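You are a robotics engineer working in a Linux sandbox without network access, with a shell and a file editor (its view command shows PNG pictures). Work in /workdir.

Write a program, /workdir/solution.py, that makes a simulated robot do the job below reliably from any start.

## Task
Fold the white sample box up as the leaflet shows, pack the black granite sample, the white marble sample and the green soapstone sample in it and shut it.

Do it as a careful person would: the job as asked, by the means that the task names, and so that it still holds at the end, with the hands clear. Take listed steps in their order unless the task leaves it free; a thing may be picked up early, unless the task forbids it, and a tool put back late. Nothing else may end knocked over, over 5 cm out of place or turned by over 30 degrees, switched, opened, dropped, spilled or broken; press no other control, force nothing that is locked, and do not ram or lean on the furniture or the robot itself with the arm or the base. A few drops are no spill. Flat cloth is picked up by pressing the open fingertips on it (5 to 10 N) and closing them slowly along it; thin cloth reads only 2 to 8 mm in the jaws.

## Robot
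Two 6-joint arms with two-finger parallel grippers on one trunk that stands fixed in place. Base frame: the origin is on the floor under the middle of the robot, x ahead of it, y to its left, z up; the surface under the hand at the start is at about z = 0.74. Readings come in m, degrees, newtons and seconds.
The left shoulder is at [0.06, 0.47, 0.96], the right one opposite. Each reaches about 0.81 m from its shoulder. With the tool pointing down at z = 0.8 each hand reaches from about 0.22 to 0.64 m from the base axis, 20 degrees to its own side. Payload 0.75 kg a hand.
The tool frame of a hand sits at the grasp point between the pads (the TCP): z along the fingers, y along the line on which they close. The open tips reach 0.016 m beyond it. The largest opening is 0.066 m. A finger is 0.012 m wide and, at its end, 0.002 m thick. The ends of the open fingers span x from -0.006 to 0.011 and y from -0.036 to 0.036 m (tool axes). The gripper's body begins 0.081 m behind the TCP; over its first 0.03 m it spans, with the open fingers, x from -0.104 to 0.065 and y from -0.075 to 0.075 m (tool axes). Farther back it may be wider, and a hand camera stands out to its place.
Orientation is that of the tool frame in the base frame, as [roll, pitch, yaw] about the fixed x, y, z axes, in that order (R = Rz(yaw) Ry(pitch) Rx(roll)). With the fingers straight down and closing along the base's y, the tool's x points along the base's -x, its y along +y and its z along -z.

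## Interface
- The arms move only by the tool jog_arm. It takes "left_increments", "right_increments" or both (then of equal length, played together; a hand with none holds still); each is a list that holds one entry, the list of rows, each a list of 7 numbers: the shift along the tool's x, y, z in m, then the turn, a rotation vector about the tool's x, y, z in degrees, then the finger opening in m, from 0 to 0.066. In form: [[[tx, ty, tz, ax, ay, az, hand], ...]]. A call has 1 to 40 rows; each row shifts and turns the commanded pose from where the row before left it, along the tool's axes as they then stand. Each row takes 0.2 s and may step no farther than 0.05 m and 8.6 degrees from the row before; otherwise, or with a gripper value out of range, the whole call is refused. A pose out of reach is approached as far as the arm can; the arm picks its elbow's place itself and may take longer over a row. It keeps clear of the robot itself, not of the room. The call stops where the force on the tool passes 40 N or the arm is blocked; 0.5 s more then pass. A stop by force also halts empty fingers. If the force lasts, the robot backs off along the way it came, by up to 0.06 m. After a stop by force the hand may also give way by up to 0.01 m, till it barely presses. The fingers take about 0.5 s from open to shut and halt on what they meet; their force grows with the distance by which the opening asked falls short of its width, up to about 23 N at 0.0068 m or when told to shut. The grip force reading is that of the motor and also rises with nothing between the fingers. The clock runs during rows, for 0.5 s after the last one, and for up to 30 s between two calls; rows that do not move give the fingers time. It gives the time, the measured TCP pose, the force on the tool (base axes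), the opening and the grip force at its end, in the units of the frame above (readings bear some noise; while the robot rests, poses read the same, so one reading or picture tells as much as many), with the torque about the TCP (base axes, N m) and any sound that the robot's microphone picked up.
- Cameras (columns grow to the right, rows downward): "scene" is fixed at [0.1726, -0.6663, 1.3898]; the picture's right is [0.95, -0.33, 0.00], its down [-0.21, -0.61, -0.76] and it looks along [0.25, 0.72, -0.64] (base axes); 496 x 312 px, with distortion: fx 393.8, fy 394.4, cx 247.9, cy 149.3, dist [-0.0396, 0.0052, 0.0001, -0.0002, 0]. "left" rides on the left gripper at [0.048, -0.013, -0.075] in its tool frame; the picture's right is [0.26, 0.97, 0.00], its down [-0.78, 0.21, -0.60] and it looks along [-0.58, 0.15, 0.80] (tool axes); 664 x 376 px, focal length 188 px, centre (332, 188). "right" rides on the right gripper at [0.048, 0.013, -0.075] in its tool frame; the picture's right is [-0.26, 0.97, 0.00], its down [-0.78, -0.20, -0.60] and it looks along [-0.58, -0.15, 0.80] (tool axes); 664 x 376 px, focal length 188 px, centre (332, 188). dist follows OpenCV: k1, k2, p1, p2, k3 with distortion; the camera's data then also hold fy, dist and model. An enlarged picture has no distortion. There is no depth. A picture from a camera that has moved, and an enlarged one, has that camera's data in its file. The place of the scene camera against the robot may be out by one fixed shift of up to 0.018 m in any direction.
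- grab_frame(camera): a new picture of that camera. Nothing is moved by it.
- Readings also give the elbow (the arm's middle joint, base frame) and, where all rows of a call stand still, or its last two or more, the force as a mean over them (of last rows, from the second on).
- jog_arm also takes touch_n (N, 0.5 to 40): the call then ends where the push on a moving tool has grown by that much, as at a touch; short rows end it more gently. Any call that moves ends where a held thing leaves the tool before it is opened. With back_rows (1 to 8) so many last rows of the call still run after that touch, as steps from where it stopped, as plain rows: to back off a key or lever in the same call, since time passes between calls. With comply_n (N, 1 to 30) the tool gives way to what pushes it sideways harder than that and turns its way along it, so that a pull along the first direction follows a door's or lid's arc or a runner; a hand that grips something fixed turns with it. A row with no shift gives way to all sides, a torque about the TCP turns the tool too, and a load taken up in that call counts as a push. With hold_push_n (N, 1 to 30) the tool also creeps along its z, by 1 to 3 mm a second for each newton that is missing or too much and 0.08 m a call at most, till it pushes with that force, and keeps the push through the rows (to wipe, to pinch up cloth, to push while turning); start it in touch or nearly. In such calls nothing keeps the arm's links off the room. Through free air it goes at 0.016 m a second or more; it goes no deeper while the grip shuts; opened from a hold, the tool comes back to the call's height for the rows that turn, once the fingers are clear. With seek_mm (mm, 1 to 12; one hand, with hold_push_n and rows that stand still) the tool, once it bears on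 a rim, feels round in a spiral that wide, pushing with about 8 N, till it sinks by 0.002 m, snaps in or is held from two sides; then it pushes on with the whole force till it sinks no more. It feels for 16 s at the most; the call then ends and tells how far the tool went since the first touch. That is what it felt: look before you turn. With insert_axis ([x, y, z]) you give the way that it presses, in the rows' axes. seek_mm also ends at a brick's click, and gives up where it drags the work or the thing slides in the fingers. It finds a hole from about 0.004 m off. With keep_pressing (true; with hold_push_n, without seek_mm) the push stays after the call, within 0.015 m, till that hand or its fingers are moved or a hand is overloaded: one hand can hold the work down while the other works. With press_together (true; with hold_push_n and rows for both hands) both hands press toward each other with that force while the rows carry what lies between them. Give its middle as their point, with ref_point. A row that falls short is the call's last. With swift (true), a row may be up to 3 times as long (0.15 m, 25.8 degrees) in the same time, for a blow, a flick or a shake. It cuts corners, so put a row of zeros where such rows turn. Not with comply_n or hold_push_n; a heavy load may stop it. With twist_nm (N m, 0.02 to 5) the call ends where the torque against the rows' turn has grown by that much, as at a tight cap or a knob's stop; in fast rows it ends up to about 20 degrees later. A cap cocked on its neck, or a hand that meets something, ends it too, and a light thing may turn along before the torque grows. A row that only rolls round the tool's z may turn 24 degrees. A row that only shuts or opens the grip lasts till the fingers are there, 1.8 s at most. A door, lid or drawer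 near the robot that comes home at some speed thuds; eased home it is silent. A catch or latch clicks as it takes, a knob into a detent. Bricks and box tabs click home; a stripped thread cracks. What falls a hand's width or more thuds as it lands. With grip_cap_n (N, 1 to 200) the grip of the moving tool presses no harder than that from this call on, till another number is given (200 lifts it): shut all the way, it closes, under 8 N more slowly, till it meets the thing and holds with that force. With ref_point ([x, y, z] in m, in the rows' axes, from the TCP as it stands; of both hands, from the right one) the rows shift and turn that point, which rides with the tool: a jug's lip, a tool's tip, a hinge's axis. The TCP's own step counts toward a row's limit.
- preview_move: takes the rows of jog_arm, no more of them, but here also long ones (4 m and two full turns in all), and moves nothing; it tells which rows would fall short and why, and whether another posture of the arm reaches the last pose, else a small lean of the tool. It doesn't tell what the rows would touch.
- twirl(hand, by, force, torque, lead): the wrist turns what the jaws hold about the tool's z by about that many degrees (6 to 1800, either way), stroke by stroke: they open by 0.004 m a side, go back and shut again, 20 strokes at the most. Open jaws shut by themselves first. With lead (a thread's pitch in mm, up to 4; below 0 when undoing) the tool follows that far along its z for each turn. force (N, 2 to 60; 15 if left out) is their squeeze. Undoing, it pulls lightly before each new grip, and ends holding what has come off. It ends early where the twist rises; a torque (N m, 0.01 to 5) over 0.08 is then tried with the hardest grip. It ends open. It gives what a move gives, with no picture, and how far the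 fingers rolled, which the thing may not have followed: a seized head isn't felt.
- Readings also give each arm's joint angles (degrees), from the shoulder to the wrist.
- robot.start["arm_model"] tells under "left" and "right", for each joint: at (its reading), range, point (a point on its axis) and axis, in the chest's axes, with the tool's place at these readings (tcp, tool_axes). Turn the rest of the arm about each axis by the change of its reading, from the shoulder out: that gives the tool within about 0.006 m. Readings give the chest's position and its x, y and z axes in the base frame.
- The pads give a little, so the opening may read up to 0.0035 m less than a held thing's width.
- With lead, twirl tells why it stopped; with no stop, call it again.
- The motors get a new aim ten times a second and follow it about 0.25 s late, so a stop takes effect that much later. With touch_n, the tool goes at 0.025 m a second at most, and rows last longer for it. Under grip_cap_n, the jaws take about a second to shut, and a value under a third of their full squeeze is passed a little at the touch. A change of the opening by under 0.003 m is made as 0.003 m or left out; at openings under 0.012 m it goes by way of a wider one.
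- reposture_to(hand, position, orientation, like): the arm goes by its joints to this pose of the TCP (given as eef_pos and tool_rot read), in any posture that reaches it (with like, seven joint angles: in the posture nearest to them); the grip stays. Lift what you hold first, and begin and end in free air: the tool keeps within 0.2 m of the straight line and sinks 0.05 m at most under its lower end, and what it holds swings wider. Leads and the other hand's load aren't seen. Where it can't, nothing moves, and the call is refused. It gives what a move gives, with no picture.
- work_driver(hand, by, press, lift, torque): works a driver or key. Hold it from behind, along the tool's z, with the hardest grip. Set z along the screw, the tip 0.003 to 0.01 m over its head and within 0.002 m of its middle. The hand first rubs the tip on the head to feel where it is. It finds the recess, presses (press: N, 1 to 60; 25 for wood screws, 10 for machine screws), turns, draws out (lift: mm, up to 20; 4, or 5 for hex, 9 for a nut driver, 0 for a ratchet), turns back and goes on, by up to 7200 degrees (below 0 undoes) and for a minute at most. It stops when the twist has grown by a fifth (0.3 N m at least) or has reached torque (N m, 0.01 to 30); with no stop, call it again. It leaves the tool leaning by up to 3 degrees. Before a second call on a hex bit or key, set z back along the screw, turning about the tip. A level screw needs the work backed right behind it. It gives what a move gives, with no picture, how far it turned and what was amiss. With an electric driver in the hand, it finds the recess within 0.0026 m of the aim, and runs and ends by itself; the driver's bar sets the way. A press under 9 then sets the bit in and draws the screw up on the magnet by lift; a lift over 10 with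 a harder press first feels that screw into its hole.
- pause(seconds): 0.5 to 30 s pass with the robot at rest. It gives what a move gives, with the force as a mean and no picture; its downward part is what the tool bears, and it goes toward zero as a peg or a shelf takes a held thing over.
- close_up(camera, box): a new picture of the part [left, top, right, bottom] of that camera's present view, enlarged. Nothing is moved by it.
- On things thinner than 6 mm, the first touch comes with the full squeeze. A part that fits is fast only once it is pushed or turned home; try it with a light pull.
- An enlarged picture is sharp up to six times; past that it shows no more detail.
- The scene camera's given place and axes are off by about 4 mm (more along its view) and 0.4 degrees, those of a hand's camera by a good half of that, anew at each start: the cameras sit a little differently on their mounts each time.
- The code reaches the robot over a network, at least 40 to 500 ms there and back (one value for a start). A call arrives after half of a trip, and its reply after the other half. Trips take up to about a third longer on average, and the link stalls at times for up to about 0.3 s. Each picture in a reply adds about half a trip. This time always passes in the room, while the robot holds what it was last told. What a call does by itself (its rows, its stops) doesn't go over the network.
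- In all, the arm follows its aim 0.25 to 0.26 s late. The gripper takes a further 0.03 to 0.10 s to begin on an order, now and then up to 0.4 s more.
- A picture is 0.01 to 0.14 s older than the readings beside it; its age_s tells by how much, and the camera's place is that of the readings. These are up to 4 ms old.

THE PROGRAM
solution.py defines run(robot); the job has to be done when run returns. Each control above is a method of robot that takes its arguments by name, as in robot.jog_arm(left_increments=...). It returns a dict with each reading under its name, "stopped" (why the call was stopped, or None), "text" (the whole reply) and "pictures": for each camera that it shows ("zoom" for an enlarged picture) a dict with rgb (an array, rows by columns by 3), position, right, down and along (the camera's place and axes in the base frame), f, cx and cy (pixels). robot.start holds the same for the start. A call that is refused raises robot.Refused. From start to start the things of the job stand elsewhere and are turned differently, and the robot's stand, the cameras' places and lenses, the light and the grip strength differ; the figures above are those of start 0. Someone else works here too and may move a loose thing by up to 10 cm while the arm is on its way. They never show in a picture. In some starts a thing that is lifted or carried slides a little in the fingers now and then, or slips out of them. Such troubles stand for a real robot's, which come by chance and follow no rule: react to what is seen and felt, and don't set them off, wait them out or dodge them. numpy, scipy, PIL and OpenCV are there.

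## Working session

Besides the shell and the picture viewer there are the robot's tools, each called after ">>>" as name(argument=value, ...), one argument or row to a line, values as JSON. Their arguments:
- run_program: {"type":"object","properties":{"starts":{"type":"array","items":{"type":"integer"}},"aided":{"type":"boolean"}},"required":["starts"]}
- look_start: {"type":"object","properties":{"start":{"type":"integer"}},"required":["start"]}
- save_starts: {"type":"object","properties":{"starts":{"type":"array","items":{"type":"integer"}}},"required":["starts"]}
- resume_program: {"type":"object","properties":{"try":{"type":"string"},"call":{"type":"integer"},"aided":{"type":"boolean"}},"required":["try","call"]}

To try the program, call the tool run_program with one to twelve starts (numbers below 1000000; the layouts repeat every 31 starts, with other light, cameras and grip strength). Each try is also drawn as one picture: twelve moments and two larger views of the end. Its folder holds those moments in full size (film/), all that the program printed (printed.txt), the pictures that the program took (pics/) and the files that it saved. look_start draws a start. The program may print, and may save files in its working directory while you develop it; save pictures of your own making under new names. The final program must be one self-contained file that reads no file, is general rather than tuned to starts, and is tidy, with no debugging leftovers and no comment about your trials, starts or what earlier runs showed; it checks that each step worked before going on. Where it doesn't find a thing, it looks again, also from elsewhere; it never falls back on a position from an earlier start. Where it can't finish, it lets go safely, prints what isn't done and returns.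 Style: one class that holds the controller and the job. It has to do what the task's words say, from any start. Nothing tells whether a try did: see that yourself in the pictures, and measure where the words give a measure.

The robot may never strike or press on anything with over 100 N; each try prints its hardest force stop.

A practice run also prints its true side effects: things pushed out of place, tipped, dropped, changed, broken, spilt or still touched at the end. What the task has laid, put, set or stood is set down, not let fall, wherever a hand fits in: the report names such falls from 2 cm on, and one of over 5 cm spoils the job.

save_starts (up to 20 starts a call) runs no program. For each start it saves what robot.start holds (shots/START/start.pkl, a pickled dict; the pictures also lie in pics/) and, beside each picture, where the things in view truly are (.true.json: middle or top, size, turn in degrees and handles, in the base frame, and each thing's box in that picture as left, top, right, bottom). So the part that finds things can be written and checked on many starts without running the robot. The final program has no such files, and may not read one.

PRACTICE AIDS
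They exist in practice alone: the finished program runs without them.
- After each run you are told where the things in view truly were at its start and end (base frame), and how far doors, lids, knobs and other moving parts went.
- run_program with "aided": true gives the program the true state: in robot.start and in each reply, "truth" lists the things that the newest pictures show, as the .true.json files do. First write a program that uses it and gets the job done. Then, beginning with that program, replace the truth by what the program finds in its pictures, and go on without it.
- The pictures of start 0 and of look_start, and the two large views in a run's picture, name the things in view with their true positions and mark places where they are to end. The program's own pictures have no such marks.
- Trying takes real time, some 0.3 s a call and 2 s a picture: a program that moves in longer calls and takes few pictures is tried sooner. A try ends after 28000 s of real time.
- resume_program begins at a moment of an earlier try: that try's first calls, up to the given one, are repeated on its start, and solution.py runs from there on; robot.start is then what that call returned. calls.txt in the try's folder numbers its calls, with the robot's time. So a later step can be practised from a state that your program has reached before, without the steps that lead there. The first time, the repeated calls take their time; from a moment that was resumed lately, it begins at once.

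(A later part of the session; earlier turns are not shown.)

```bash
cd /workdir && cat src/40_fold.py | head -330
```

```text
    # ---------------------------------------------------------------- strokes: one hand folds, the other holds

    def crease(self, name, folds=None):
        """A frame in a panel, on its crease: x toward the free edge, z off the inner face."""
        _, pivot, axis = PANELS[name][:3]
        axis = np.r_[axis, 0.0]
        return self.panel_poses(folds)[name] @ frame(np.c_[np.cross(EZ, axis), -axis, EZ],
                                                     np.r_[np.array(pivot) * MM, CARD / 2])

    def reach(self, hand, ways):
        """The room that the arm's joints and the fixed things leave for each of many ways."""
        q, room = self.readings_for(hand, ways)
        room = 0.2 * (room.min(-1) - 2 * DEG) - (np.abs(np.diff(q, axis=-2)).max((-2, -1)) > 90 * DEG)
        alive = room > -8 * MM
        room[alive] = np.minimum(room[alive], self.open_room(ways[alive]).min(-1))
        return room

    def among_card(self, room, stroke, far=()):
        """Lowers the room of each of a stroke's ways to what the card, the stones and some far points leave."""
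        for k, (poses, gap, folds) in enumerate(zip(np.swapaxes(stroke["ways"], 0, 1), stroke["gaps"], stroke["folds"])):
            self.narrow(room, poses, gap, self.card_points(folds, stroke["touched"]), 2.5 * MM)
            self.narrow(room, poses, gap, self.card_points(folds), 2.5 * MM, 0.07)
            self.narrow(room, poses, gap, far if k < stroke.get("held", 0) else (), 15 * MM)
        return room

    def rate(self, hand, stroke):
        """The clearance of each of a stroke's ways for this hand."""
        return self.among_card(self.reach(hand, stroke["ways"]), stroke, self.others(hand) if stroke.get("held") else ())

    def prospects(self, stroke, shifts, also_here=False):
        """How well a stroke could be made after each of many shifts of the blank: from 0 (not at all) to 1."""
        stones, self.stones = self.stones, {name: self.stones[name] for name in self.packed}
        clear = self.among_card(np.minimum(self.table_room(stroke["ways"]).min(1), AMPLE), stroke)
        self.stones = stones
        keep = np.flatnonzero(clear > 0)
        keep = keep[np.argsort(stroke["cost"][keep] - clear[keep])[:400]]
        ways = stroke["ways"][keep][:, np.linspace(stroke.get("fixed", 0), len(stroke["gaps"]) - 1, 5).round().astype(int)]
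        ways, cost, worth = ways.astype("f4"), stroke["cost"][keep] - stroke["cost"].min(), np.zeros(len(shifts))
        for hand in stroke.get("hands", HANDS):
            most = clear[keep]
            if "fixed" in stroke or also_here:
                most = np.minimum(most, self.reach(hand, stroke["ways"][keep, :stroke.get("fixed")]))
            for part in np.array_split(np.arange(len(shifts)), 1 + len(shifts) // 40):
                room = np.minimum(self.reach(hand, shifts[part, None, None].astype("f4") @ ways), most)
                value = (room > 0) * np.clip(0.6 + (room - 0.5 * cost) / (2.5 * AMPLE), 0.3, 1)
                worth[part] = np.maximum(worth[part], value.max(1, initial=0))
        return worth

    def supposing(self, folds, build, *arguments):
        """A stroke as it would be with some folds at other angles."""
        state = self.state.copy()
        self.state[[FOLD_AT + NAMES.index(name) for name in folds]] = np.array(list(folds.values())) * DEG
        stroke, self.state = build(*arguments), state
        return dict(stroke, folds=[{**folds, **own} for own in stroke["folds"]])

    def station(self, strokes, needed=1):
        """Slides the box to where so many of the first of these strokes, and most of the others, are easy."""
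        here = self.state[BOX_AT:BOX_AT + 3]
        facing = np.pi * np.round(here[2] / np.pi)
        grid = np.stack(np.meshgrid(np.arange(0.32, 0.49, 0.02), np.arange(-0.05, 0.21, 0.05),
                                    facing + np.arange(-35, 36, 7) * DEG, indexing="ij"), -1)
        places = np.vstack([grid.reshape(-1, 3), here])
        shifts = np.array([frame(turn(EZ * yaw), (x, y, TABLE)) for x, y, yaw in places]) @ np.linalg.inv(self.box())
        poses = self.panel_poses()
        card = np.vstack([carry(poses[name], self.skin[name][::2]) for name in NAMES])
        card = card @ shifts[:, :3, :3].transpose(0, 2, 1) + shifts[:, None, :3, 3]
        grips = [self.prospects(self.clamp_stroke(name), shifts, True) for name in self.handles()]
        carried = np.max(grips + [np.zeros(len(shifts))], 0) > 0.5
        merit = np.where(carried, -0.2, -1.2) - np.linalg.norm((places - here) * (1, 1, 0.25), axis=1) * np.where(carried, 1, 8)
        merit[-1] = 0
        for place in self.cramped:
            merit -= 9 * (np.abs(places - place) < (0.025, 0.04, 8 * DEG)).all(1)
        merit -= 9 * (self.leaflet_distance(card).min(1) < 15 * MM) + 9 * (places[:, 0] < min(self.first_x, 0.38) - 0.01)
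        for name in self.stones.keys() - self.packed.keys():
            apart = (np.abs(carry(np.linalg.inv(self.stones[name]), card)[..., :2]) - STONE[:2] / 2).max(2).min(1)
            merit -= 0.5 * np.clip(1 - apart / 0.03, 0, 2)
        for k, stroke in enumerate(strokes):
            worth = self.prospects(stroke, shifts)
            spread = uniform_filter(worth[:-1].reshape(grid.shape[:-1]), (3, 1, 3), mode="nearest").ravel()
            merit += np.r_[(worth[:-1] + 2 * spread) / 3, worth[-1]] - 5 * (worth == 0) * (k < needed)
            log("   worth here %.2f, best %.2f" % (worth[-1], worth.max()))
        best = merit.argmax()
        log("  station", here / (MM, MM, DEG), places[best] / (MM, MM, DEG), "%.2f %.2f" % (merit[-1], merit[best]))
        if merit[best] < -4:
            raise Trouble("there is no place on the table where the hands can work on the box")
        if best < len(places) - 1 and carried[best]:
            self.slide(self.handles()[np.argmax([grip[best] for grip in grips])], places[best])
        elif best < len(places) - 1:
            self.drag(places[best])

    def handles(self):
        """The walls by which the box can be taken."""
        return [name for name in ("sideL", "sideR") if self.fold(name) > 55] + ["front"] * bool(self.fold("front") > 80)

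    def slide(self, name, place):
        """Takes the box by a wall and slides it to a new place."""
        there = frame(turn(EZ * place[2]), (*place[:2], TABLE))

        def build():
            stroke, here = self.clamp_stroke(name), self.box()
            low = np.linalg.inv(here) @ stroke["ways"][:, -1]
            onward = [between(here, there, share) @ low for share in (0.25, 0.5, 0.75, 1)]
            return dict(stroke, ways=np.concatenate([stroke["ways"], np.stack(onward + [raised(onward[-1], 0.06)], 1)], 1))

        self.let_go()
        hand, poses, stroke = self.set_up(build, settled=True)
        if self.room(OTHER[hand], self.tool(OTHER[hand])[None], OPEN, (), self.card_points_at(there), reach=False)[0] < 0.03:
            self.park(OTHER[hand])
        self.move(hand, poses[1:3], 0.012, free=True)
        self.move(hand, [poses[2]] * 4, gap=np.linspace(0.7 * stroke["gaps"][0], 0, 4))
        self.move(hand, poses[3:7], 0.012)
        self.set_gap(hand, 0.8 * stroke["gaps"][0])
        self.move(hand, poses[7], 0.015)
        self.state[BOX_AT:BOX_AT + 3] = place
        self.take_contents_along()
        self.doubt_box(4 * MM, 2 * DEG)
        self.survey(hand, {name: max(self.fold(name), 85)}, moved=True)

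    def card_points_at(self, there):
        """Points on the standing panels, as the box is now and on its way to another place."""
        here = self.box()
        return np.vstack([carry(between(here, there, share) @ np.linalg.inv(here), self.card_points()[::3]) for share in (0, 0.5, 1)])

    def choose(self, stroke):
        """The best hand and way for a stroke, the pose in which the other hand holds the card down, and the clearance."""
        ranked = []
        for hand in stroke.get("hands", HANDS):
            room = self.rate(hand, stroke)
            merit = np.minimum(room, AMPLE) - stroke["cost"] - 0.02 * (room < 0) - self.whim * self.dice.random(len(room))
            merit -= 0.3 * MM * np.abs(self.readings_for(hand, stroke["ways"][:, 0])[0][:, 5] - self.goal[hand][5])
            ranked += [(merit[k], room[k], hand, k) for k in np.argsort(-merit)[:20:4]]
        ranked.sort(reverse=True)
        if not stroke.get("holds") or ranked[0][1] < -8 * MM:
            return ranked[0][2], ranked[0][3], None, ranked[0][1]
        axes = self.attitudes(48, 12)
        poses = np.concatenate([self.poses_at(self.spot(*(point + (3,))[:3]), axes) for point in stroke["holds"]])
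        under = ("front", "top", "inner") * (len(stroke["holds"][0]) > 2)
        near = thinned(np.vstack([self.card_points(folds, under) for folds in stroke["folds"]]), 5 * MM)
        options, best = {}, None
        for merit, room, hand, k in ranked:
            if best is not None and merit + AMPLE < best[0] + 1.5 * MM:
                break
            holder = OTHER[hand]
            if holder not in options:
                holds = poses if self.holding is None or self.holding[0] != holder else np.r_[[self.holding[1]], poses]
                cost = 4 * MM * (1 + holds[:, 2, 2]) + self.whim * self.dice.random(len(holds))
                cost += 0.4 * MM * np.abs(self.readings_for(holder, holds)[0][:, 5] - self.goal[holder][5])
                cost[:len(holds) - len(poses)] = -2 * MM
                free = self.room(holder, holds, 0.0, near)
                keep = np.argsort(cost - np.minimum(free, AMPLE))[:max(1, (free > -2 * MM).sum())]
                options[holder] = holds[keep], cost[keep], free[keep]
            holds, cost, free = options[holder]
            swept = np.vstack([self.arm_points(hand, pose, gap) for pose, gap in zip(stroke["ways"][k], stroke["gaps"])])
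            swept = thinned(swept, 12 * MM)
            for part in np.array_split(np.arange(len(holds)), 1 + len(holds) // 150):
                clear = np.minimum(free[part], self.room(holder, holds[part], 0.0, (), swept, reach=False))
                total = merit + np.minimum(clear, AMPLE) - cost[part] - 0.02 * (clear < 0)
                if best is None or total.max() > best[0]:
                    best = total.max(), hand, k, holds[part][total.argmax()], min(room, clear[total.argmax()])
                if clear.max() >= min(AMPLE, free[part].min()):
                    break
        return best[1:]

    def drag(self, place):
        """Draws the flat blank toward a new place, with one hand pressing on its base and one on its lid."""
        self.let_go()
        x, y, yaw = place + np.clip((place - self.state[BOX_AT:BOX_AT + 3]) / 2, -DRAG_LEAD, DRAG_LEAD)
        here, there = self.box(), frame(turn(EZ * yaw), (x, y, TABLE))
        axes, near, paths, swept = self.attitudes(48, 12), self.card_points(), {}, ()
        lid_hand = "left" if here[1, 1] > 0 else "right"
        for hand, point in ((OTHER[lid_hand], (0, -25, 3)), (lid_hand, (0, 185, 3))):
            ways = np.stack([between(here, there, share) @ np.linalg.inv(here) @ self.poses_at(self.spot(*point), axes)
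                             for share in np.linspace(0, 1, 4)], 1)
            room = np.min([self.room(hand, ways[:, 0], 0.0, near, swept)] + [self.room(hand, ways[:, k], 0.0) for k in (1, 2, 3)], 0)
            q = self.readings_for(hand, ways)[0]
            cost = 4 * MM * (1 + ways[:, 0, 2, 2]) + 0.4 * MM * np.abs(q[:, 0, 5] - self.goal[hand][5])
            k = np.argmax(np.minimum(room, AMPLE) - cost - (np.ptp(q[..., 5], axis=1) > np.pi))
            if room[k] < 0:
                raise Trouble("the hands cannot reach to slide the blank")
            paths[hand], swept = ways[k], self.arm_points(hand, ways[k, 0], 0.0)
        for hand, path in paths.items():
            self.make_way(hand, raised(path[0], 15 * MM), 0.0)
            self.travel(hand, raised(path[0], 15 * MM), 0.0)
        pushes = {hand: 4 * unit(path[-1, :3, 3] - path[0, :3, 3]) - 14 * EZ for hand, path in paths.items()}
        self.move_both({h: [raised(p[0], 2 * MM), p[0]] for h, p in paths.items()}, 0.005,
                       pushes=dict.fromkeys(HANDS, [0 * EZ, -14 * EZ]))
        length = max(np.linalg.norm(path[-1, :3, 3] - path[0, :3, 3]) for path in paths.values())
        shares = np.linspace(0, 1, 3 + int(length / 0.008))[1:]
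        self.move_both({h: [between(here, there, share) @ np.linalg.inv(here) @ p[0] for share in shares]
                        for h, p in paths.items()}, 1.0, pushes=pushes)
        self.move_both({h: [p[-1], raised(p[-1], 0.04)] for h, p in paths.items()}, 0.012)
        self.state[BOX_AT:BOX_AT + 3] = x, y, yaw
        self.doubt_box(30 * MM, 10 * DEG)
        self.survey(OTHER[lid_hand], moved=True)

    def let_go(self):
        """Lifts the hand that holds the card down."""
        if self.holding is not None:
            (hand, pose), self.holding = self.holding, None
            if self.grips(hand):
                self.move(hand, [raised(pose, 3 * MM)] * 2)
                self.set_gap(hand, 0.05)
            self.move(hand, [pose, raised(pose, 0.06)], 0.015)

    def park(self, hand):
        """Takes a hand out of the way, to its own side."""
        if self.holding is not None and self.holding[0] == hand:
            self.let_go()
        self.travel(hand, frame(DOWN, (0.33, -0.33 * MIRROR[hand], 0.97)), insist=False)

    def make_way(self, hand, pose, gap):
        """Parks the other hand if it is where this one has to go."""
        poses = np.reshape([pose, raised(pose, 0.06)], (-1, 4, 4))
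        if self.room(hand, poses, gap, (), self.others(hand), reach=False).min() < 0:
            self.park(OTHER[hand])

    def set_up(self, build, settled=False, stone=None):
        """Places both hands for a stroke and looks from there. Returns the hand, its poses and the stroke.

        settled forbids to move the box for it; stone is one that the look has to show where it is thought to be.
        """
        doubts = 0
        for _ in range(8):
            stroke = build()
            hand, k, hold, room = self.choose(stroke)
            log("  choose", hand, stroke["tags"][k], "room %.1f" % (room / MM), hold is not None and carry(np.linalg.inv(self.box()) @ hold, TIP) / MM, hold is not None and self.box()[:3, :3].T @ hold[:3, 2] * 10)
            least = -(2 + min(len(self.cramped), 3) + 3 * settled) * MM
            if room < least:
                self.cramped.append(self.state[BOX_AT:BOX_AT + 3].copy())
                if settled or "held" in stroke:
                    break
                self.station([stroke])
                continue
            holder, first, gap = OTHER[hand], stroke["ways"][k, 0], stroke["gaps"][0]
            if hold is None and "held" not in stroke:
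                self.let_go()
                self.make_way(hand, stroke["ways"][k], gap)
            elif hold is not None and not (self.holding and np.allclose(hold, self.holding[1])):
                self.let_go()
                self.make_way(holder, raised(hold, 15 * MM), 0.0)
                self.travel(holder, raised(hold, 15 * MM), 0.0)
                self.move(holder, [raised(hold, 2 * MM), hold], 0.005, push=[0 * EZ, -HOLD_DOWN * EZ])
                self.holding = holder, hold
            self.travel(hand, first, gap, "held" not in stroke)
            if hold is not None and self.holding is None:
                continue
            self.doubt_box(2 * MM, 0.6 * DEG)
            view = self.take(hand)
            amiss = self.confirm(view)
            if (amiss is None or {*amiss} & {*stroke["touched"]}) and "held" not in stroke and doubts < 1 + (amiss is None):
                doubts += 1
                self.let_go()
                self.survey(hand, moved=amiss is None)
            elif stone and not self.spot_stone(view, stone, 0.03):
                self.find_stone(stone)
            else:
                stroke = build()
                if self.rate(hand, dict(stroke, ways=stroke["ways"][k:k + 1]))[0] > least - 3 * MM:
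                    return hand, stroke["ways"][k], stroke
        raise Upset("the hands have no room to work on the box")

    @staticmethod
    def straddle(flat, points, rolls, leans, flip, offsets):
        """Poses of a hand that closes across a crease, with the lowest corner of one fingertip at these points.

        The hand rolls over the parent panel and leans along the crease (degrees); offsets lead outward from the
        middle of the hand to that fingertip.
        """
        rolls, leans = np.broadcast_arrays(rolls, leans)
        axes = Rotation.from_euler("xy", np.c_[leans, -rolls], degrees=True).as_matrix() @ np.c_[flip * EY, flip * EX, -EZ]
        corner = TIP + np.outer(4.5 * MM * np.clip(-axes[:, 2, 0] * 8, -1, 1), EX) + np.outer(flip * offsets, EY)
        return flat @ Job.poses_at(np.array(points), axes, corner)

    def pinch_stroke(self, name):
        """One fingertip stands on the parent panel, the other presses on the free edge, and the hand rolls over."""
        flat, width = self.crease(name, {name: 0.0}), WIDTH[name]
        inside = OPEN - 4.5 * MM - width
        rolls = np.r_[-4.2, -4.2, -2.8, 1, 5, 10, 15, 21, 27, [33] * (name == "inner")]
        lever = inside * np.sin(rolls * DEG)
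        gaps = inside * np.cos(rolls * DEG) + np.sqrt(width ** 2 - lever ** 2)
        angles = np.maximum(rolls + np.arcsin(lever / width) / DEG, 0)
        gaps[:3] = OPEN
        ways, cost, tags = [], [], []
        for along, lean, flip, upright in itertools.product(ALONG[name], range(-40, 41, 8), (1, -1), (0, 0.5)):
            points = np.tile([-inside, along * MM, CARD / 2], (len(rolls), 1))
            points[0, 2] += 0.025
            way = self.straddle(flat, points, rolls, lean * (1 - upright * rolls.clip(0) / rolls[-1]), flip, -gaps / 2)
            ways.append(np.r_[way, [raised(way[-1], 0.03)]])
            cost.append((0.08 * abs(lean) + 0.02 * abs(along - ALONG[name][0]) + 3 * upright) * MM)
            tags.append((along, lean, flip, upright))
        return dict(ways=np.array(ways), cost=np.array(cost), gaps=np.r_[gaps, OPEN], touched=(name,), tags=tags,
                    folds=[{name: angle} for angle in np.r_[angles, angles[-1] / 2]], out=flat[:3, 0], holds=self.holds_for(name))

    def pinch(self, name):
        """Gives a flat panel its first bend, so that its edge stays off the table."""
        hand, poses, stroke = self.set_up(lambda: self.pinch_stroke(name))
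        across, force = EY * np.sign(poses[0, :3, 1] @ stroke["out"]) * OPEN, PINCH_PUSH

        def press(path, step, share, gap=None, ramp=1.0):
            nonlocal force
            self.move(hand, path, step, gap, np.outer(ramp, -force * EZ - PINCH_BIAS * stroke["out"]),
                      at=TIP - (share - 0.5) * across)
            short = np.clip(PINCH_PUSH + 2 - self.force(hand)[2], -4, 10)
            force = min(force + 0.8 * short, 36)
            log("     roll %.1f grip %.1f force %.0f" % (np.arcsin(unit(across) @ self.tool(hand)[2, :3]) / DEG, self.reply[hand + "_grip_force"], force))
            return short

        self.move(hand, raised(poses[1], 6 * MM), 0.01, free=True)
        self.settle(hand, raised(poses[1], 6 * MM), 1.5 * MM)
        held = False
        with contextlib.suppress(Upset):
            if abs(press(poses[[1, 1, 1, 2]], 0.004, 0.65, ramp=[0.3, 0.7, 1, 1])) > 3:
                press(poses[[2, 2]], 0.004, 0.65)
            self.set_gap(hand, OPEN - 14 * MM, grip_cap_n=PINCH_GRIP)
            for part, step in ((poses[3:5], 0.0007), (poses[5:7], 0.0007), (poses[7:-1], 0.0009)):
                if self.grips(hand):
                    press(part, step, 0.95, self.opening(hand) - 10 * MM)
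            held = self.grips(hand)
        reached = self.true_chain(hand, self.goal[hand])[0]
        with contextlib.suppress(Upset):
            self.move(hand, [reached] * 3 + [raised(reached, 3 * MM)], 0.01, [self.opening(hand) - 3 * MM] * 2 + [OPEN] * 2,
                      np.outer([0.5, 0.2, 0, 0], -force * EZ * self.load[hand].any()))
        self.move(hand, raised(reached, 0.03), 0.012, OPEN, grip_cap_n=200)
        bent = dict(top=3, inner=7) if name == "inner" else {name: 14}
        if held and self.holding and self.load[OTHER[hand]].any():
            for panel, angle in bent.items():
                self.expect(panel, angle, 4)
        else:
            self.let_go()
```

```bash
cd /workdir && cat src/40_fold.py | tail -n +331
```

```text
            self.survey(hand, bent)

    def hook_stroke(self, name, schedule, alongs):
        """A stroke in which the inner face of an open finger takes a panel's free edge through a schedule of folds."""
        flat = self.crease(name, dict.fromkeys(NAMES, 0.0))
        out, side = flat[:3, 0], flat[:3, 1]
        first = np.clip(self.edge_height(name, schedule[0]) - 1 * MM, 3 * MM, HOOK_DEPTH)
        tips, pushes, rises = [], [], []
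        for folds in schedule:
            panel = self.crease(name, folds)
            axial, normal = panel[:3, 0], panel[:3, 2]
            rise = (np.arctan2(axial[2], axial @ out) / DEG + 90) % 360 - 90
            down = axial if rise > 90 + HOOK_ROLL else turn(side * -HOOK_ROLL * DEG) @ EZ
            tips.append(carry(panel, (WIDTH[name], 0, -CARD / 2)) - np.interp(rise, (45, 80), (first, HOOK_DEPTH)) * down)
            share = np.interp(rise, (45, 65), (1, 0))
            push = np.interp(rise, (45, 65, 120, 165), (5, 3, 3, 15) if name in SIDES else (5, 3, 2, 11))
            inward = np.interp(rise, (140, 172), (0, 7 if name in SIDES else 0))
            pushes.append(normal * push - share * HOOK_PUSH * unit(axial + out) - inward * out)
            rises.append(rise)
        start = tips[0] + 6 * MM * out
        tips = np.array([start + 0.035 * EZ, start + 4 * MM * EZ, start - 2 * MM * out, *tips,
                         tips[-1] + max(0.03, TABLE + 0.075 - tips[-1][2]) * EZ - 8 * MM * normal])
        rises = np.array(rises[:1] * 3 + rises + rises[-1:])
        gaps = np.interp(rises, (60, 125, 170), (HOOK_GAP, 0.032, 0.02))
        ways, cost, tags = [], [], []
        for along, lean, flip, late in itertools.product(alongs, range(-45, 46, 9), (1, -1), (0, -15, 15)):
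            rolls = HOOK_ROLL + late * np.clip((rises - 90) / 30, 0, 1)
            ways.append(self.straddle(flat, carry(np.linalg.inv(flat), tips) + along * MM * EY, rolls, lean, flip, gaps / 2))
            cost.append((0.06 * abs(lean) + 0.02 * abs(along - alongs[0]) + 0.05 * abs(late)) * MM)
            tags.append((along, lean, flip, late))
        return dict(ways=np.array(ways), cost=np.array(cost), gaps=gaps, pushes=pushes, holds=self.holds_for(name),
                    folds=schedule[:1] * 3 + schedule + [{key: 0.55 * angle for key, angle in schedule[-1].items()}],
                    touched=(name,), out=out, tags=tags)

    def edge_height(self, name, folds=None):
        return carry(self.crease(name, folds), (WIDTH[name], 0, -CARD / 2))[2] - TABLE

    @staticmethod
    def sweep(first, last, step=15):
        return np.linspace(first, last, 2 + int(abs(last - first) / step))

    @staticmethod
    def holds_for(name):
        """Where one hand may hold the card down while the other folds this panel."""
        end = 1 if name[-1] == "R" else -1
        if name == "inner":
            return [(x, y) for x in (0, 40, -40) for y in (-5, 20)]
        if name == "flap":
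            return [(x, y) for x in (0, 40, -40, 70, -70) for y in (135, 165, 195)]
        return [(end * x, y) for x in (10, -25) for y in ((-40, 0, 40) if "side" in name else (135, 165, 200))]

    def lift_stroke(self, name):
        """The stroke that folds a panel whose edge is off the table."""
        now = {panel: self.fold(panel) for panel in (name, "front", "top")}
        if name == "inner":
            bent = now["top"] + now["inner"]
            keys = [(angle, bent + (max(bent, 24) - bent) * min(1, (angle - now["front"]) / 20))
                    for angle in np.linspace(now["front"], 96, 8)]
            schedule = [dict(front=angle, top=bent / 2, inner=bent / 2) for angle, bent in keys]
            return self.hook_stroke(name, schedule, (0, 22, -22))
        schedule = [{name: angle} for angle in self.sweep(now[name], OVERBEND[KIND[name]])]
        for folds in schedule if "side" in name else ():
            folds.update(dict.fromkeys(("front ear" + name[-1], "back ear" + name[-1]),
                                       np.interp(folds[name], (138, 160), (0, -78))))
        return self.hook_stroke(name, schedule, ALONG[name])

    def hook(self, name):
        """Folds a panel by its raised edge, well past the angle at which it is to rest."""
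        hand, poses, stroke = self.set_up(lambda: self.lift_stroke(name))
        at = TIP + EY * np.sign(poses[0, :3, 1] @ stroke["out"]) * HOOK_GAP / 2
        rest = {"side": {name: 83, "front ear" + name[-1]: -30, "back ear" + name[-1]: -30},
                "inner": dict(front=45), "wing": {name: 93}, "flap": {name: 57}}[KIND[name]]
        with self.stroke_by(hand, rest):
            self.move(hand, poses[1], 0.01, free=True)
            self.move(hand, poses[[2, 3, 3]], 0.004, push=np.outer([0, 0.5, 1], -HOOK_PUSH * stroke["out"]), at=at)
            self.sweep_through(hand, poses[4:-1], stroke["pushes"][1:], 0.005, stroke["gaps"][4:-1], at)
            self.move(hand, [poses[-2]] * (1 if name == "inner" else 15), push=0.8 * stroke["pushes"][-1], at=at)
            self.move(hand, poses[-1], 0.012)

    def clamp_stroke(self, name, hand=None):
        """The open fingers come down astride a wall; a given hand keeps toward the lid, out of the other's way."""
        flat, lean_out = self.crease(name, {name: 0.0}), 25 * np.cos(self.fold(name) * DEG)
        points = (np.array([(lean_out, 0, 65), (lean_out, 0, 35), (0, 0, 7)]) - 3.3 * EX * (name == "front")) * MM
        tags = np.array(list(itertools.product((0, 20, -20, 40, -40), range(-45, 46, 9), (1, -1), (-1,) if hand else (0, 5))))
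        ways = np.array([self.straddle(flat, points + along * MM * EY, np.full(3, roll), lean, flip, np.zeros(3))
                         for along, lean, flip, roll in tags])
        local = np.linalg.inv(self.box()) @ ways[:, -1]
        cost = (8 * np.abs(local[:, 1, 2] + 0.45) * (name != "front") + np.abs(tags) @ (0.04, 0.03, 0, 0.4)) * MM
        keep = (hand is None) | (local[:, 1, 2] < -0.25) & (local[:, 1, 3] > -5 * MM)
        return dict(ways=ways[keep], cost=cost[keep], gaps=[0.036 if self.packed else 0.06] * 3, folds=[{}] * 3, tags=tags[keep],
                    hands=[hand] if hand else HANDS, touched=(name, "top", "inner") if name == "front" else (name,))

    def clamp(self, name, hand=None):
        """Squeezes a side upright and holds the box down by it."""
        hand, poses, _ = self.set_up(lambda: self.clamp_stroke(name, hand))
        self.move(hand, poses[1:], 0.012, free=True)
        self.move(hand, [poses[-1]] * 6, gap=np.linspace(0.05, 0, 6))
        hold = raised(poses[-1], -4 * MM)
        self.move(hand, [hold] * 2, push=np.outer([0.5, 1], -HOLD_DOWN * EZ))
        self.holding = hand, hold

    def tuck_stroke(self, hand):
        """One finger of an open hand rolls the inner wall over and down, while the other comes down behind the front wall.

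        It pushes close to the wall top at first, so that the crease below that gives first. Then it reaches farther in
        and draws the wall outward on its way down, which keeps the ears from being caught underneath.
        If the inner wall has been bent over before, the other finger leads and pushes the front wall upright.
        Each key: the three folds, where the finger is along the inner wall, its push, and its pull outward.
        """
        flat, (front, top, inner) = self.crease("front", dict(front=0.0)), map(self.fold, ("front", "top", "inner"))
        sprung = top + inner > 50
        keys = [(front, top, inner, 20, 2, 0), (90, top, inner, 18, 6, 0), (91, max(top, 38), max(inner, 22), 18, 12, 0),
                (91, 60, 28, 30, 4, -4) if sprung else (91, 64, 22, 24, 8, 0),
                (90, 64, 22, 36, 3, 0), (89, 72, 30, 34, 4, 4), (89, 80, 36, 34, 7, 3), (89, 96, 52, 38, 6, 0)]
        schedule = [dict(zip(("front", "top", "inner"), key)) for key in keys]
        panels = [np.linalg.inv(flat) @ self.crease("inner", folds) for folds in schedule]
        tips = [carry(panel, (key[3] * MM, 0, -CARD / 2)) for panel, key in zip(panels, keys)]
        pushes = [flat[:3, :3] @ (key[4] * panel[:3, 2] + key[5] * EX) for panel, key in zip(panels, keys)]
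        rolls = np.array([-20] * 7 + [-18, -15, -6, TUCK_ROLL])
        gaps = np.array([44] * 5 + [46, 50, 47, 45, 40, 36]) * MM
        run_up = max(carry(panels[0], (WIDTH["inner"], 0, 0))[0] - tips[0][0], 0) + 10 * MM
        if sprung:
            rolls[:5], run_up = (-35, -35, -35, -32, -25), 0.04
            gaps = np.array([46, 46, 46, 44, 40, 36, 42, 40, 37, 28, 29]) * MM
            for k, angle in enumerate(np.linspace(front, 91, 3)):
                schedule[k]["front"], roll = angle, rolls[k + 2] * DEG
                wall = np.linalg.inv(flat) @ self.crease("front", schedule[k])
                tips[k] = carry(wall, (36 * MM, 0, -CARD / 2)) - (gaps[k + 2] + 2 * MM) * turn(EY * -roll)[:, 0]
                pushes[k] = (2 + 2 * k) * flat[:3, :3] @ wall[:3, 2]
        start = tips[0] + run_up * EX
        tips = np.array([start + 0.035 * EZ, start, *tips, (-25 * MM, 0, 4 * MM)])
        held = carry(np.linalg.inv(flat), self.holding[1][:3, 3])[1] if self.holding else 0
        ways, cost, tags = [], [], []
        for along, lean, flip in itertools.product((0, 20, -20), range(-36, 37, 9), (1, -1)):
            axes = flat[:3, :3] @ Rotation.from_rotvec(np.outer(-rolls * DEG, EY)).as_matrix()
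            axes = axes @ turn(EX * lean * DEG) @ np.c_[flip * EY, flip * EX, -EZ]
            corner = TIP + EX * 4.5 * MM * np.clip(-axes[0, 2, 0] * 8, -1, 1) - np.outer(flip * (gaps / 2 + 2 * MM), EY)
            ways.append(self.poses_at(carry(flat, tips + along * MM * EY), axes, corner))
            cost.append(0.1 * abs(lean) * MM + 0.05 * abs(along * MM - 0.35 * held))
            tags.append((along, lean, flip))
        return dict(ways=np.array(ways), cost=np.array(cost), gaps=gaps, tags=tags,
                    pushes=[0 * EZ] * 2 + pushes + [2 * flat[:3, 0] - 4 * EZ],
                    folds=schedule[:1] * 2 + schedule + schedule[-1:], touched=("front", "top", "inner"),
                    hands=[hand], held=len(gaps))

    def tuck(self):
        """Rolls the inner wall over the front ears and squeezes it against the front wall."""
        holder = self.lid_hand()
        near, far = sorted(SIDES, key=lambda name: self.crease(name)[0, 3])
        self.station([self.tuck_stroke(OTHER[holder]), self.clamp_stroke(near, holder), self.clamp_stroke(far)], 2)
        self.clamp(far)
        self.let_go()
        self.expect(far, 82, 3)
        self.clamp(near, holder)
        self.expect(near, 90, 2)
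        hand, poses, stroke = self.set_up(lambda: self.tuck_stroke(OTHER[holder]))

        def follow(part):
            self.move(hand, poses[part], 0.006, stroke["gaps"][part], stroke["pushes"][part])

        self.move(hand, poses[1], 0.012, stroke["gaps"][1], free=True)
        with self.stroke_by(hand, SPRUNG, dict(SPRUNG, top=40, inner=15)) as outcomes:
            for part in (slice(2, 5), slice(5, 7), slice(7, 9)):
                follow(part)
            for _ in range(2):
                if self.miss(hand, poses[8])[2] > 8 * MM:
                    follow(slice(6, 7))
                    follow(slice(7, 9))
            follow(slice(9, None))
            if self.squeeze(hand, poses[-1]):
                outcomes.insert(0, TUCKED)
            self.let_go()

    def squeeze(self, hand, astride):
        """Squeezes the double wall shut and draws its inner layer down, so that the tabs find their slots.

        Tells whether the wall is shut. The inner finger then backs away low down, so as not to lift the tabs again.
        """
        def nudge(pose, gap, up, out=0):
            with contextlib.suppress(Upset):
                self.move(hand, [pose] * 2, 0.003, gap, self.box()[:3, :3] @ (0, -out, up))

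        _, y, z = carry(np.linalg.inv(self.box()) @ astride, TIP) / MM
        middle = self.shifted(astride, 0, -67.5 - y, 7.5 - z)
        nudge(between(astride, middle, 0.3), 0.028, 0)
        middle = raised(middle, np.clip(TABLE + 7.5 * MM - carry(self.tool(hand), TIP)[2], -3 * MM, 1 * MM))
        for share, gap in ((0.6, 0.02), (0.85, 0.012), (1, 0)):
            nudge(between(astride, middle, share), gap, 2)
        for up, out in [(2, 0), (7, 0)] + 4 * [(0, 6), (9, 0), (0, -4)]:
            if self.opening(hand) > 9.5 * MM:
                nudge(middle, 0, up, out)
        low, done = raised(middle, -2 * MM), 6 * MM < self.opening(hand) < 11 * MM
        if done:
            for name, angle in dict(LOCKED, top=75, inner=103).items():
                self.expect(name, angle, 2)
            for force in (8, 15, 22, 27):
                if self.clicks < 2 and self.force(hand)[2] < 24:
                    nudge(low, 0, -force)
        nudge(low, 0, -4)
        self.move(hand, [self.shifted(low, 0, y, 1) for y in (4, 12, 20)], 0.01, gap=[0.02, 0.045, OPEN])
        self.move(hand, self.shifted(low, 0, 20, 90), 0.015)
        return done

    def lid_hand(self):
        """The hand on the side toward which the lid lies."""
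        return "left" if self.box()[1, 1] > 0 else "right"

    def press_stroke(self, x):
        """The shut fingers come down on the crest of the front wall."""
        low = self.poses_at(self.spot(x, -67, 48), self.attitudes(36, 12))
        cost = 8 * MM * (1 + low[:, 2, 2]) + 3 * MM * np.abs(low[:, :3, 1] @ self.box()[:3, 1])
        return dict(ways=np.stack([raised(low, 0.03), low], 1), cost=cost, gaps=[0.0] * 2, folds=[{}] * 2,
                    touched=("front", "top", "inner"), tags=low[:, :3, 2] @ self.box()[:3, :3] * 10)

    def reseat(self):
        """Takes the double wall anew, for when its tabs have come to stand beside their slots."""
        hand, poses, _ = self.set_up(lambda: self.clamp_stroke("front"))
        with self.stroke_by(hand, TUCKED, SPRUNG):
            self.move(hand, poses[1:], 0.012, free=True)
            self.squeeze(hand, poses[2])

    def press_tabs(self, x):
        """Presses on the front wall, harder and harder, until both its tabs have clicked into their slots."""
        hand, poses, _ = self.set_up(lambda: self.press_stroke(x))
        with self.stroke_by(hand, TUCKED, SPRUNG):
            for force in (8, 16, 24, 30):
                if self.clicks < 2:
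                    self.move(hand, [poses[1]] * 2, 0.005, push=-force * EZ)
            self.move(hand, [poses[1]] * 25, push=np.outer(np.linspace(0.5, 6, 25).clip(0, 1), -HOLD_DOWN * EZ))
            self.move(hand, poses[::-1], 0.01)

    def touch(self, name, folds, point, axes):
        """Poses in which the shut fingers touch a panel's outer face with their tips by a point of its crease's frame.

        Also returns where on the panel they touch, in that frame.
        """
        rim = np.array([(4.5 + sx * np.interp(back, *np.array(FINGER).T[[0, 1]]),
                         sy * np.interp(back, *np.array(FINGER).T[[0, 2]]), 16 - back)
                        for back in range(0, 57, 2) for sx in (1, -1) for sy in (1, -1)]) * MM
        panel = self.crease(name, folds)
        poses = self.poses_at(carry(panel, np.insert(point, 2, -CARD / 2, -1)), axes)
        rim = rim @ axes.transpose(0, 2, 1) + poses[:, None, :3, 3]
        local = carry(np.linalg.inv(self.panel_poses(folds)[name]), rim)
        depth = np.where(self.outside_by(name, local[..., :2]) < 0, local[..., 2], -1)
        poses[:, :3, 3] -= depth.max(1).clip(0)[:, None] * panel[:3, 2]
        return poses, carry(np.linalg.inv(panel), rim[np.arange(len(rim)), depth.argmax(1)])

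    def poke_stroke(self, name, schedule, points, axes):
        """A stroke in which the shut fingers push a panel through a schedule of folds."""
        ways = [self.touch(name, folds, point, axes)[0] for folds, point in zip(schedule, points)]
        pushes = [self.crease(name, folds)[:3, 2] for folds in schedule]
        first, last = ways[0].copy(), ways[-1].copy()
        first[:, :3, 3] -= 6 * MM * pushes[0]
        last[:, :3, 3] -= 14 * MM * pushes[-1]
        ways = np.stack([raised(first, 0.04), first, *ways, last, raised(last, 0.05)], 1)
        return dict(ways=ways, gaps=[0.0] * ways.shape[1], pushes=pushes, touched=(name,),
                    folds=schedule[:1] * 2 + schedule + schedule[-1:] * 2, tags=(axes[:, :, 2] @ self.box()[:3, :3] * 10))

    def ear_stroke(self, name):
        """The tips push an ear round, at first low down and far out, where that tips its side the least."""
        end, wall, side = (1 if name[-1] == "R" else -1), (1 if name.startswith("back") else -1), "side" + name[-1]
        rest, axes, held = self.fold(side), self.attitudes(60, 12), self.fold("top") > 60
        first = min(self.fold(name), -42) if self.fold(name) < 0 else self.fold(name) - 8
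        angles = self.sweep(first, OVERBEND["held ear" if held else KIND[name]], 24)
        yielding = (rest,) * 4 if held else (86, 84, rest, rest - 8)
        schedule = [{name: first}] + [{name: angle, side: np.interp(angle, (0, 45, 90, 150), yielding)} for angle in angles]
        points = [(np.interp(angle, (45, 90), (44, 38)) - 3 * wall, end * wall * np.interp(angle, (30, 75), (11, 5)))
                  for angle in np.r_[first, angles]]
        stroke = self.poke_stroke(name, schedule, np.array(points) * MM, axes)
        contact = self.touch(name, {name: 15, side: 86}, np.array(points[0]) * MM, axes)[1]
        tipping = (23.5 * MM - end * wall * contact[:, 1]) / contact[:, 0]
        stroke["tags"] = np.c_[stroke["tags"], 10 * tipping]
        stroke["pushes"] = stroke["pushes"] * np.interp(np.r_[first, angles], (140, 178), (1, 5))[:, None]
        return dict(stroke, cost=20 * MM * tipping.clip(0.3) + 6 * MM * (1 + axes[:, 2, 2]),
                    holds=[(end * x, wall * y) for x in (0, -35) for y in (-30, 0)])

    def poke(self, name):
        """Folds an ear in, well past the angle at which it is to rest."""
        hand, poses, stroke = self.set_up(lambda: self.ear_stroke(name))
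        side = "side" + name[-1]
        with self.stroke_by(hand, {side: max(self.fold(side) - 8, 62), name: 92 if self.fold("top") > 60 else 82}):
            self.move(hand, poses[1], 0.012, free=True)
            self.sweep_through(hand, poses[2:-2], stroke["pushes"], 0.008)
            self.move(hand, poses[-2:], 0.012)
```

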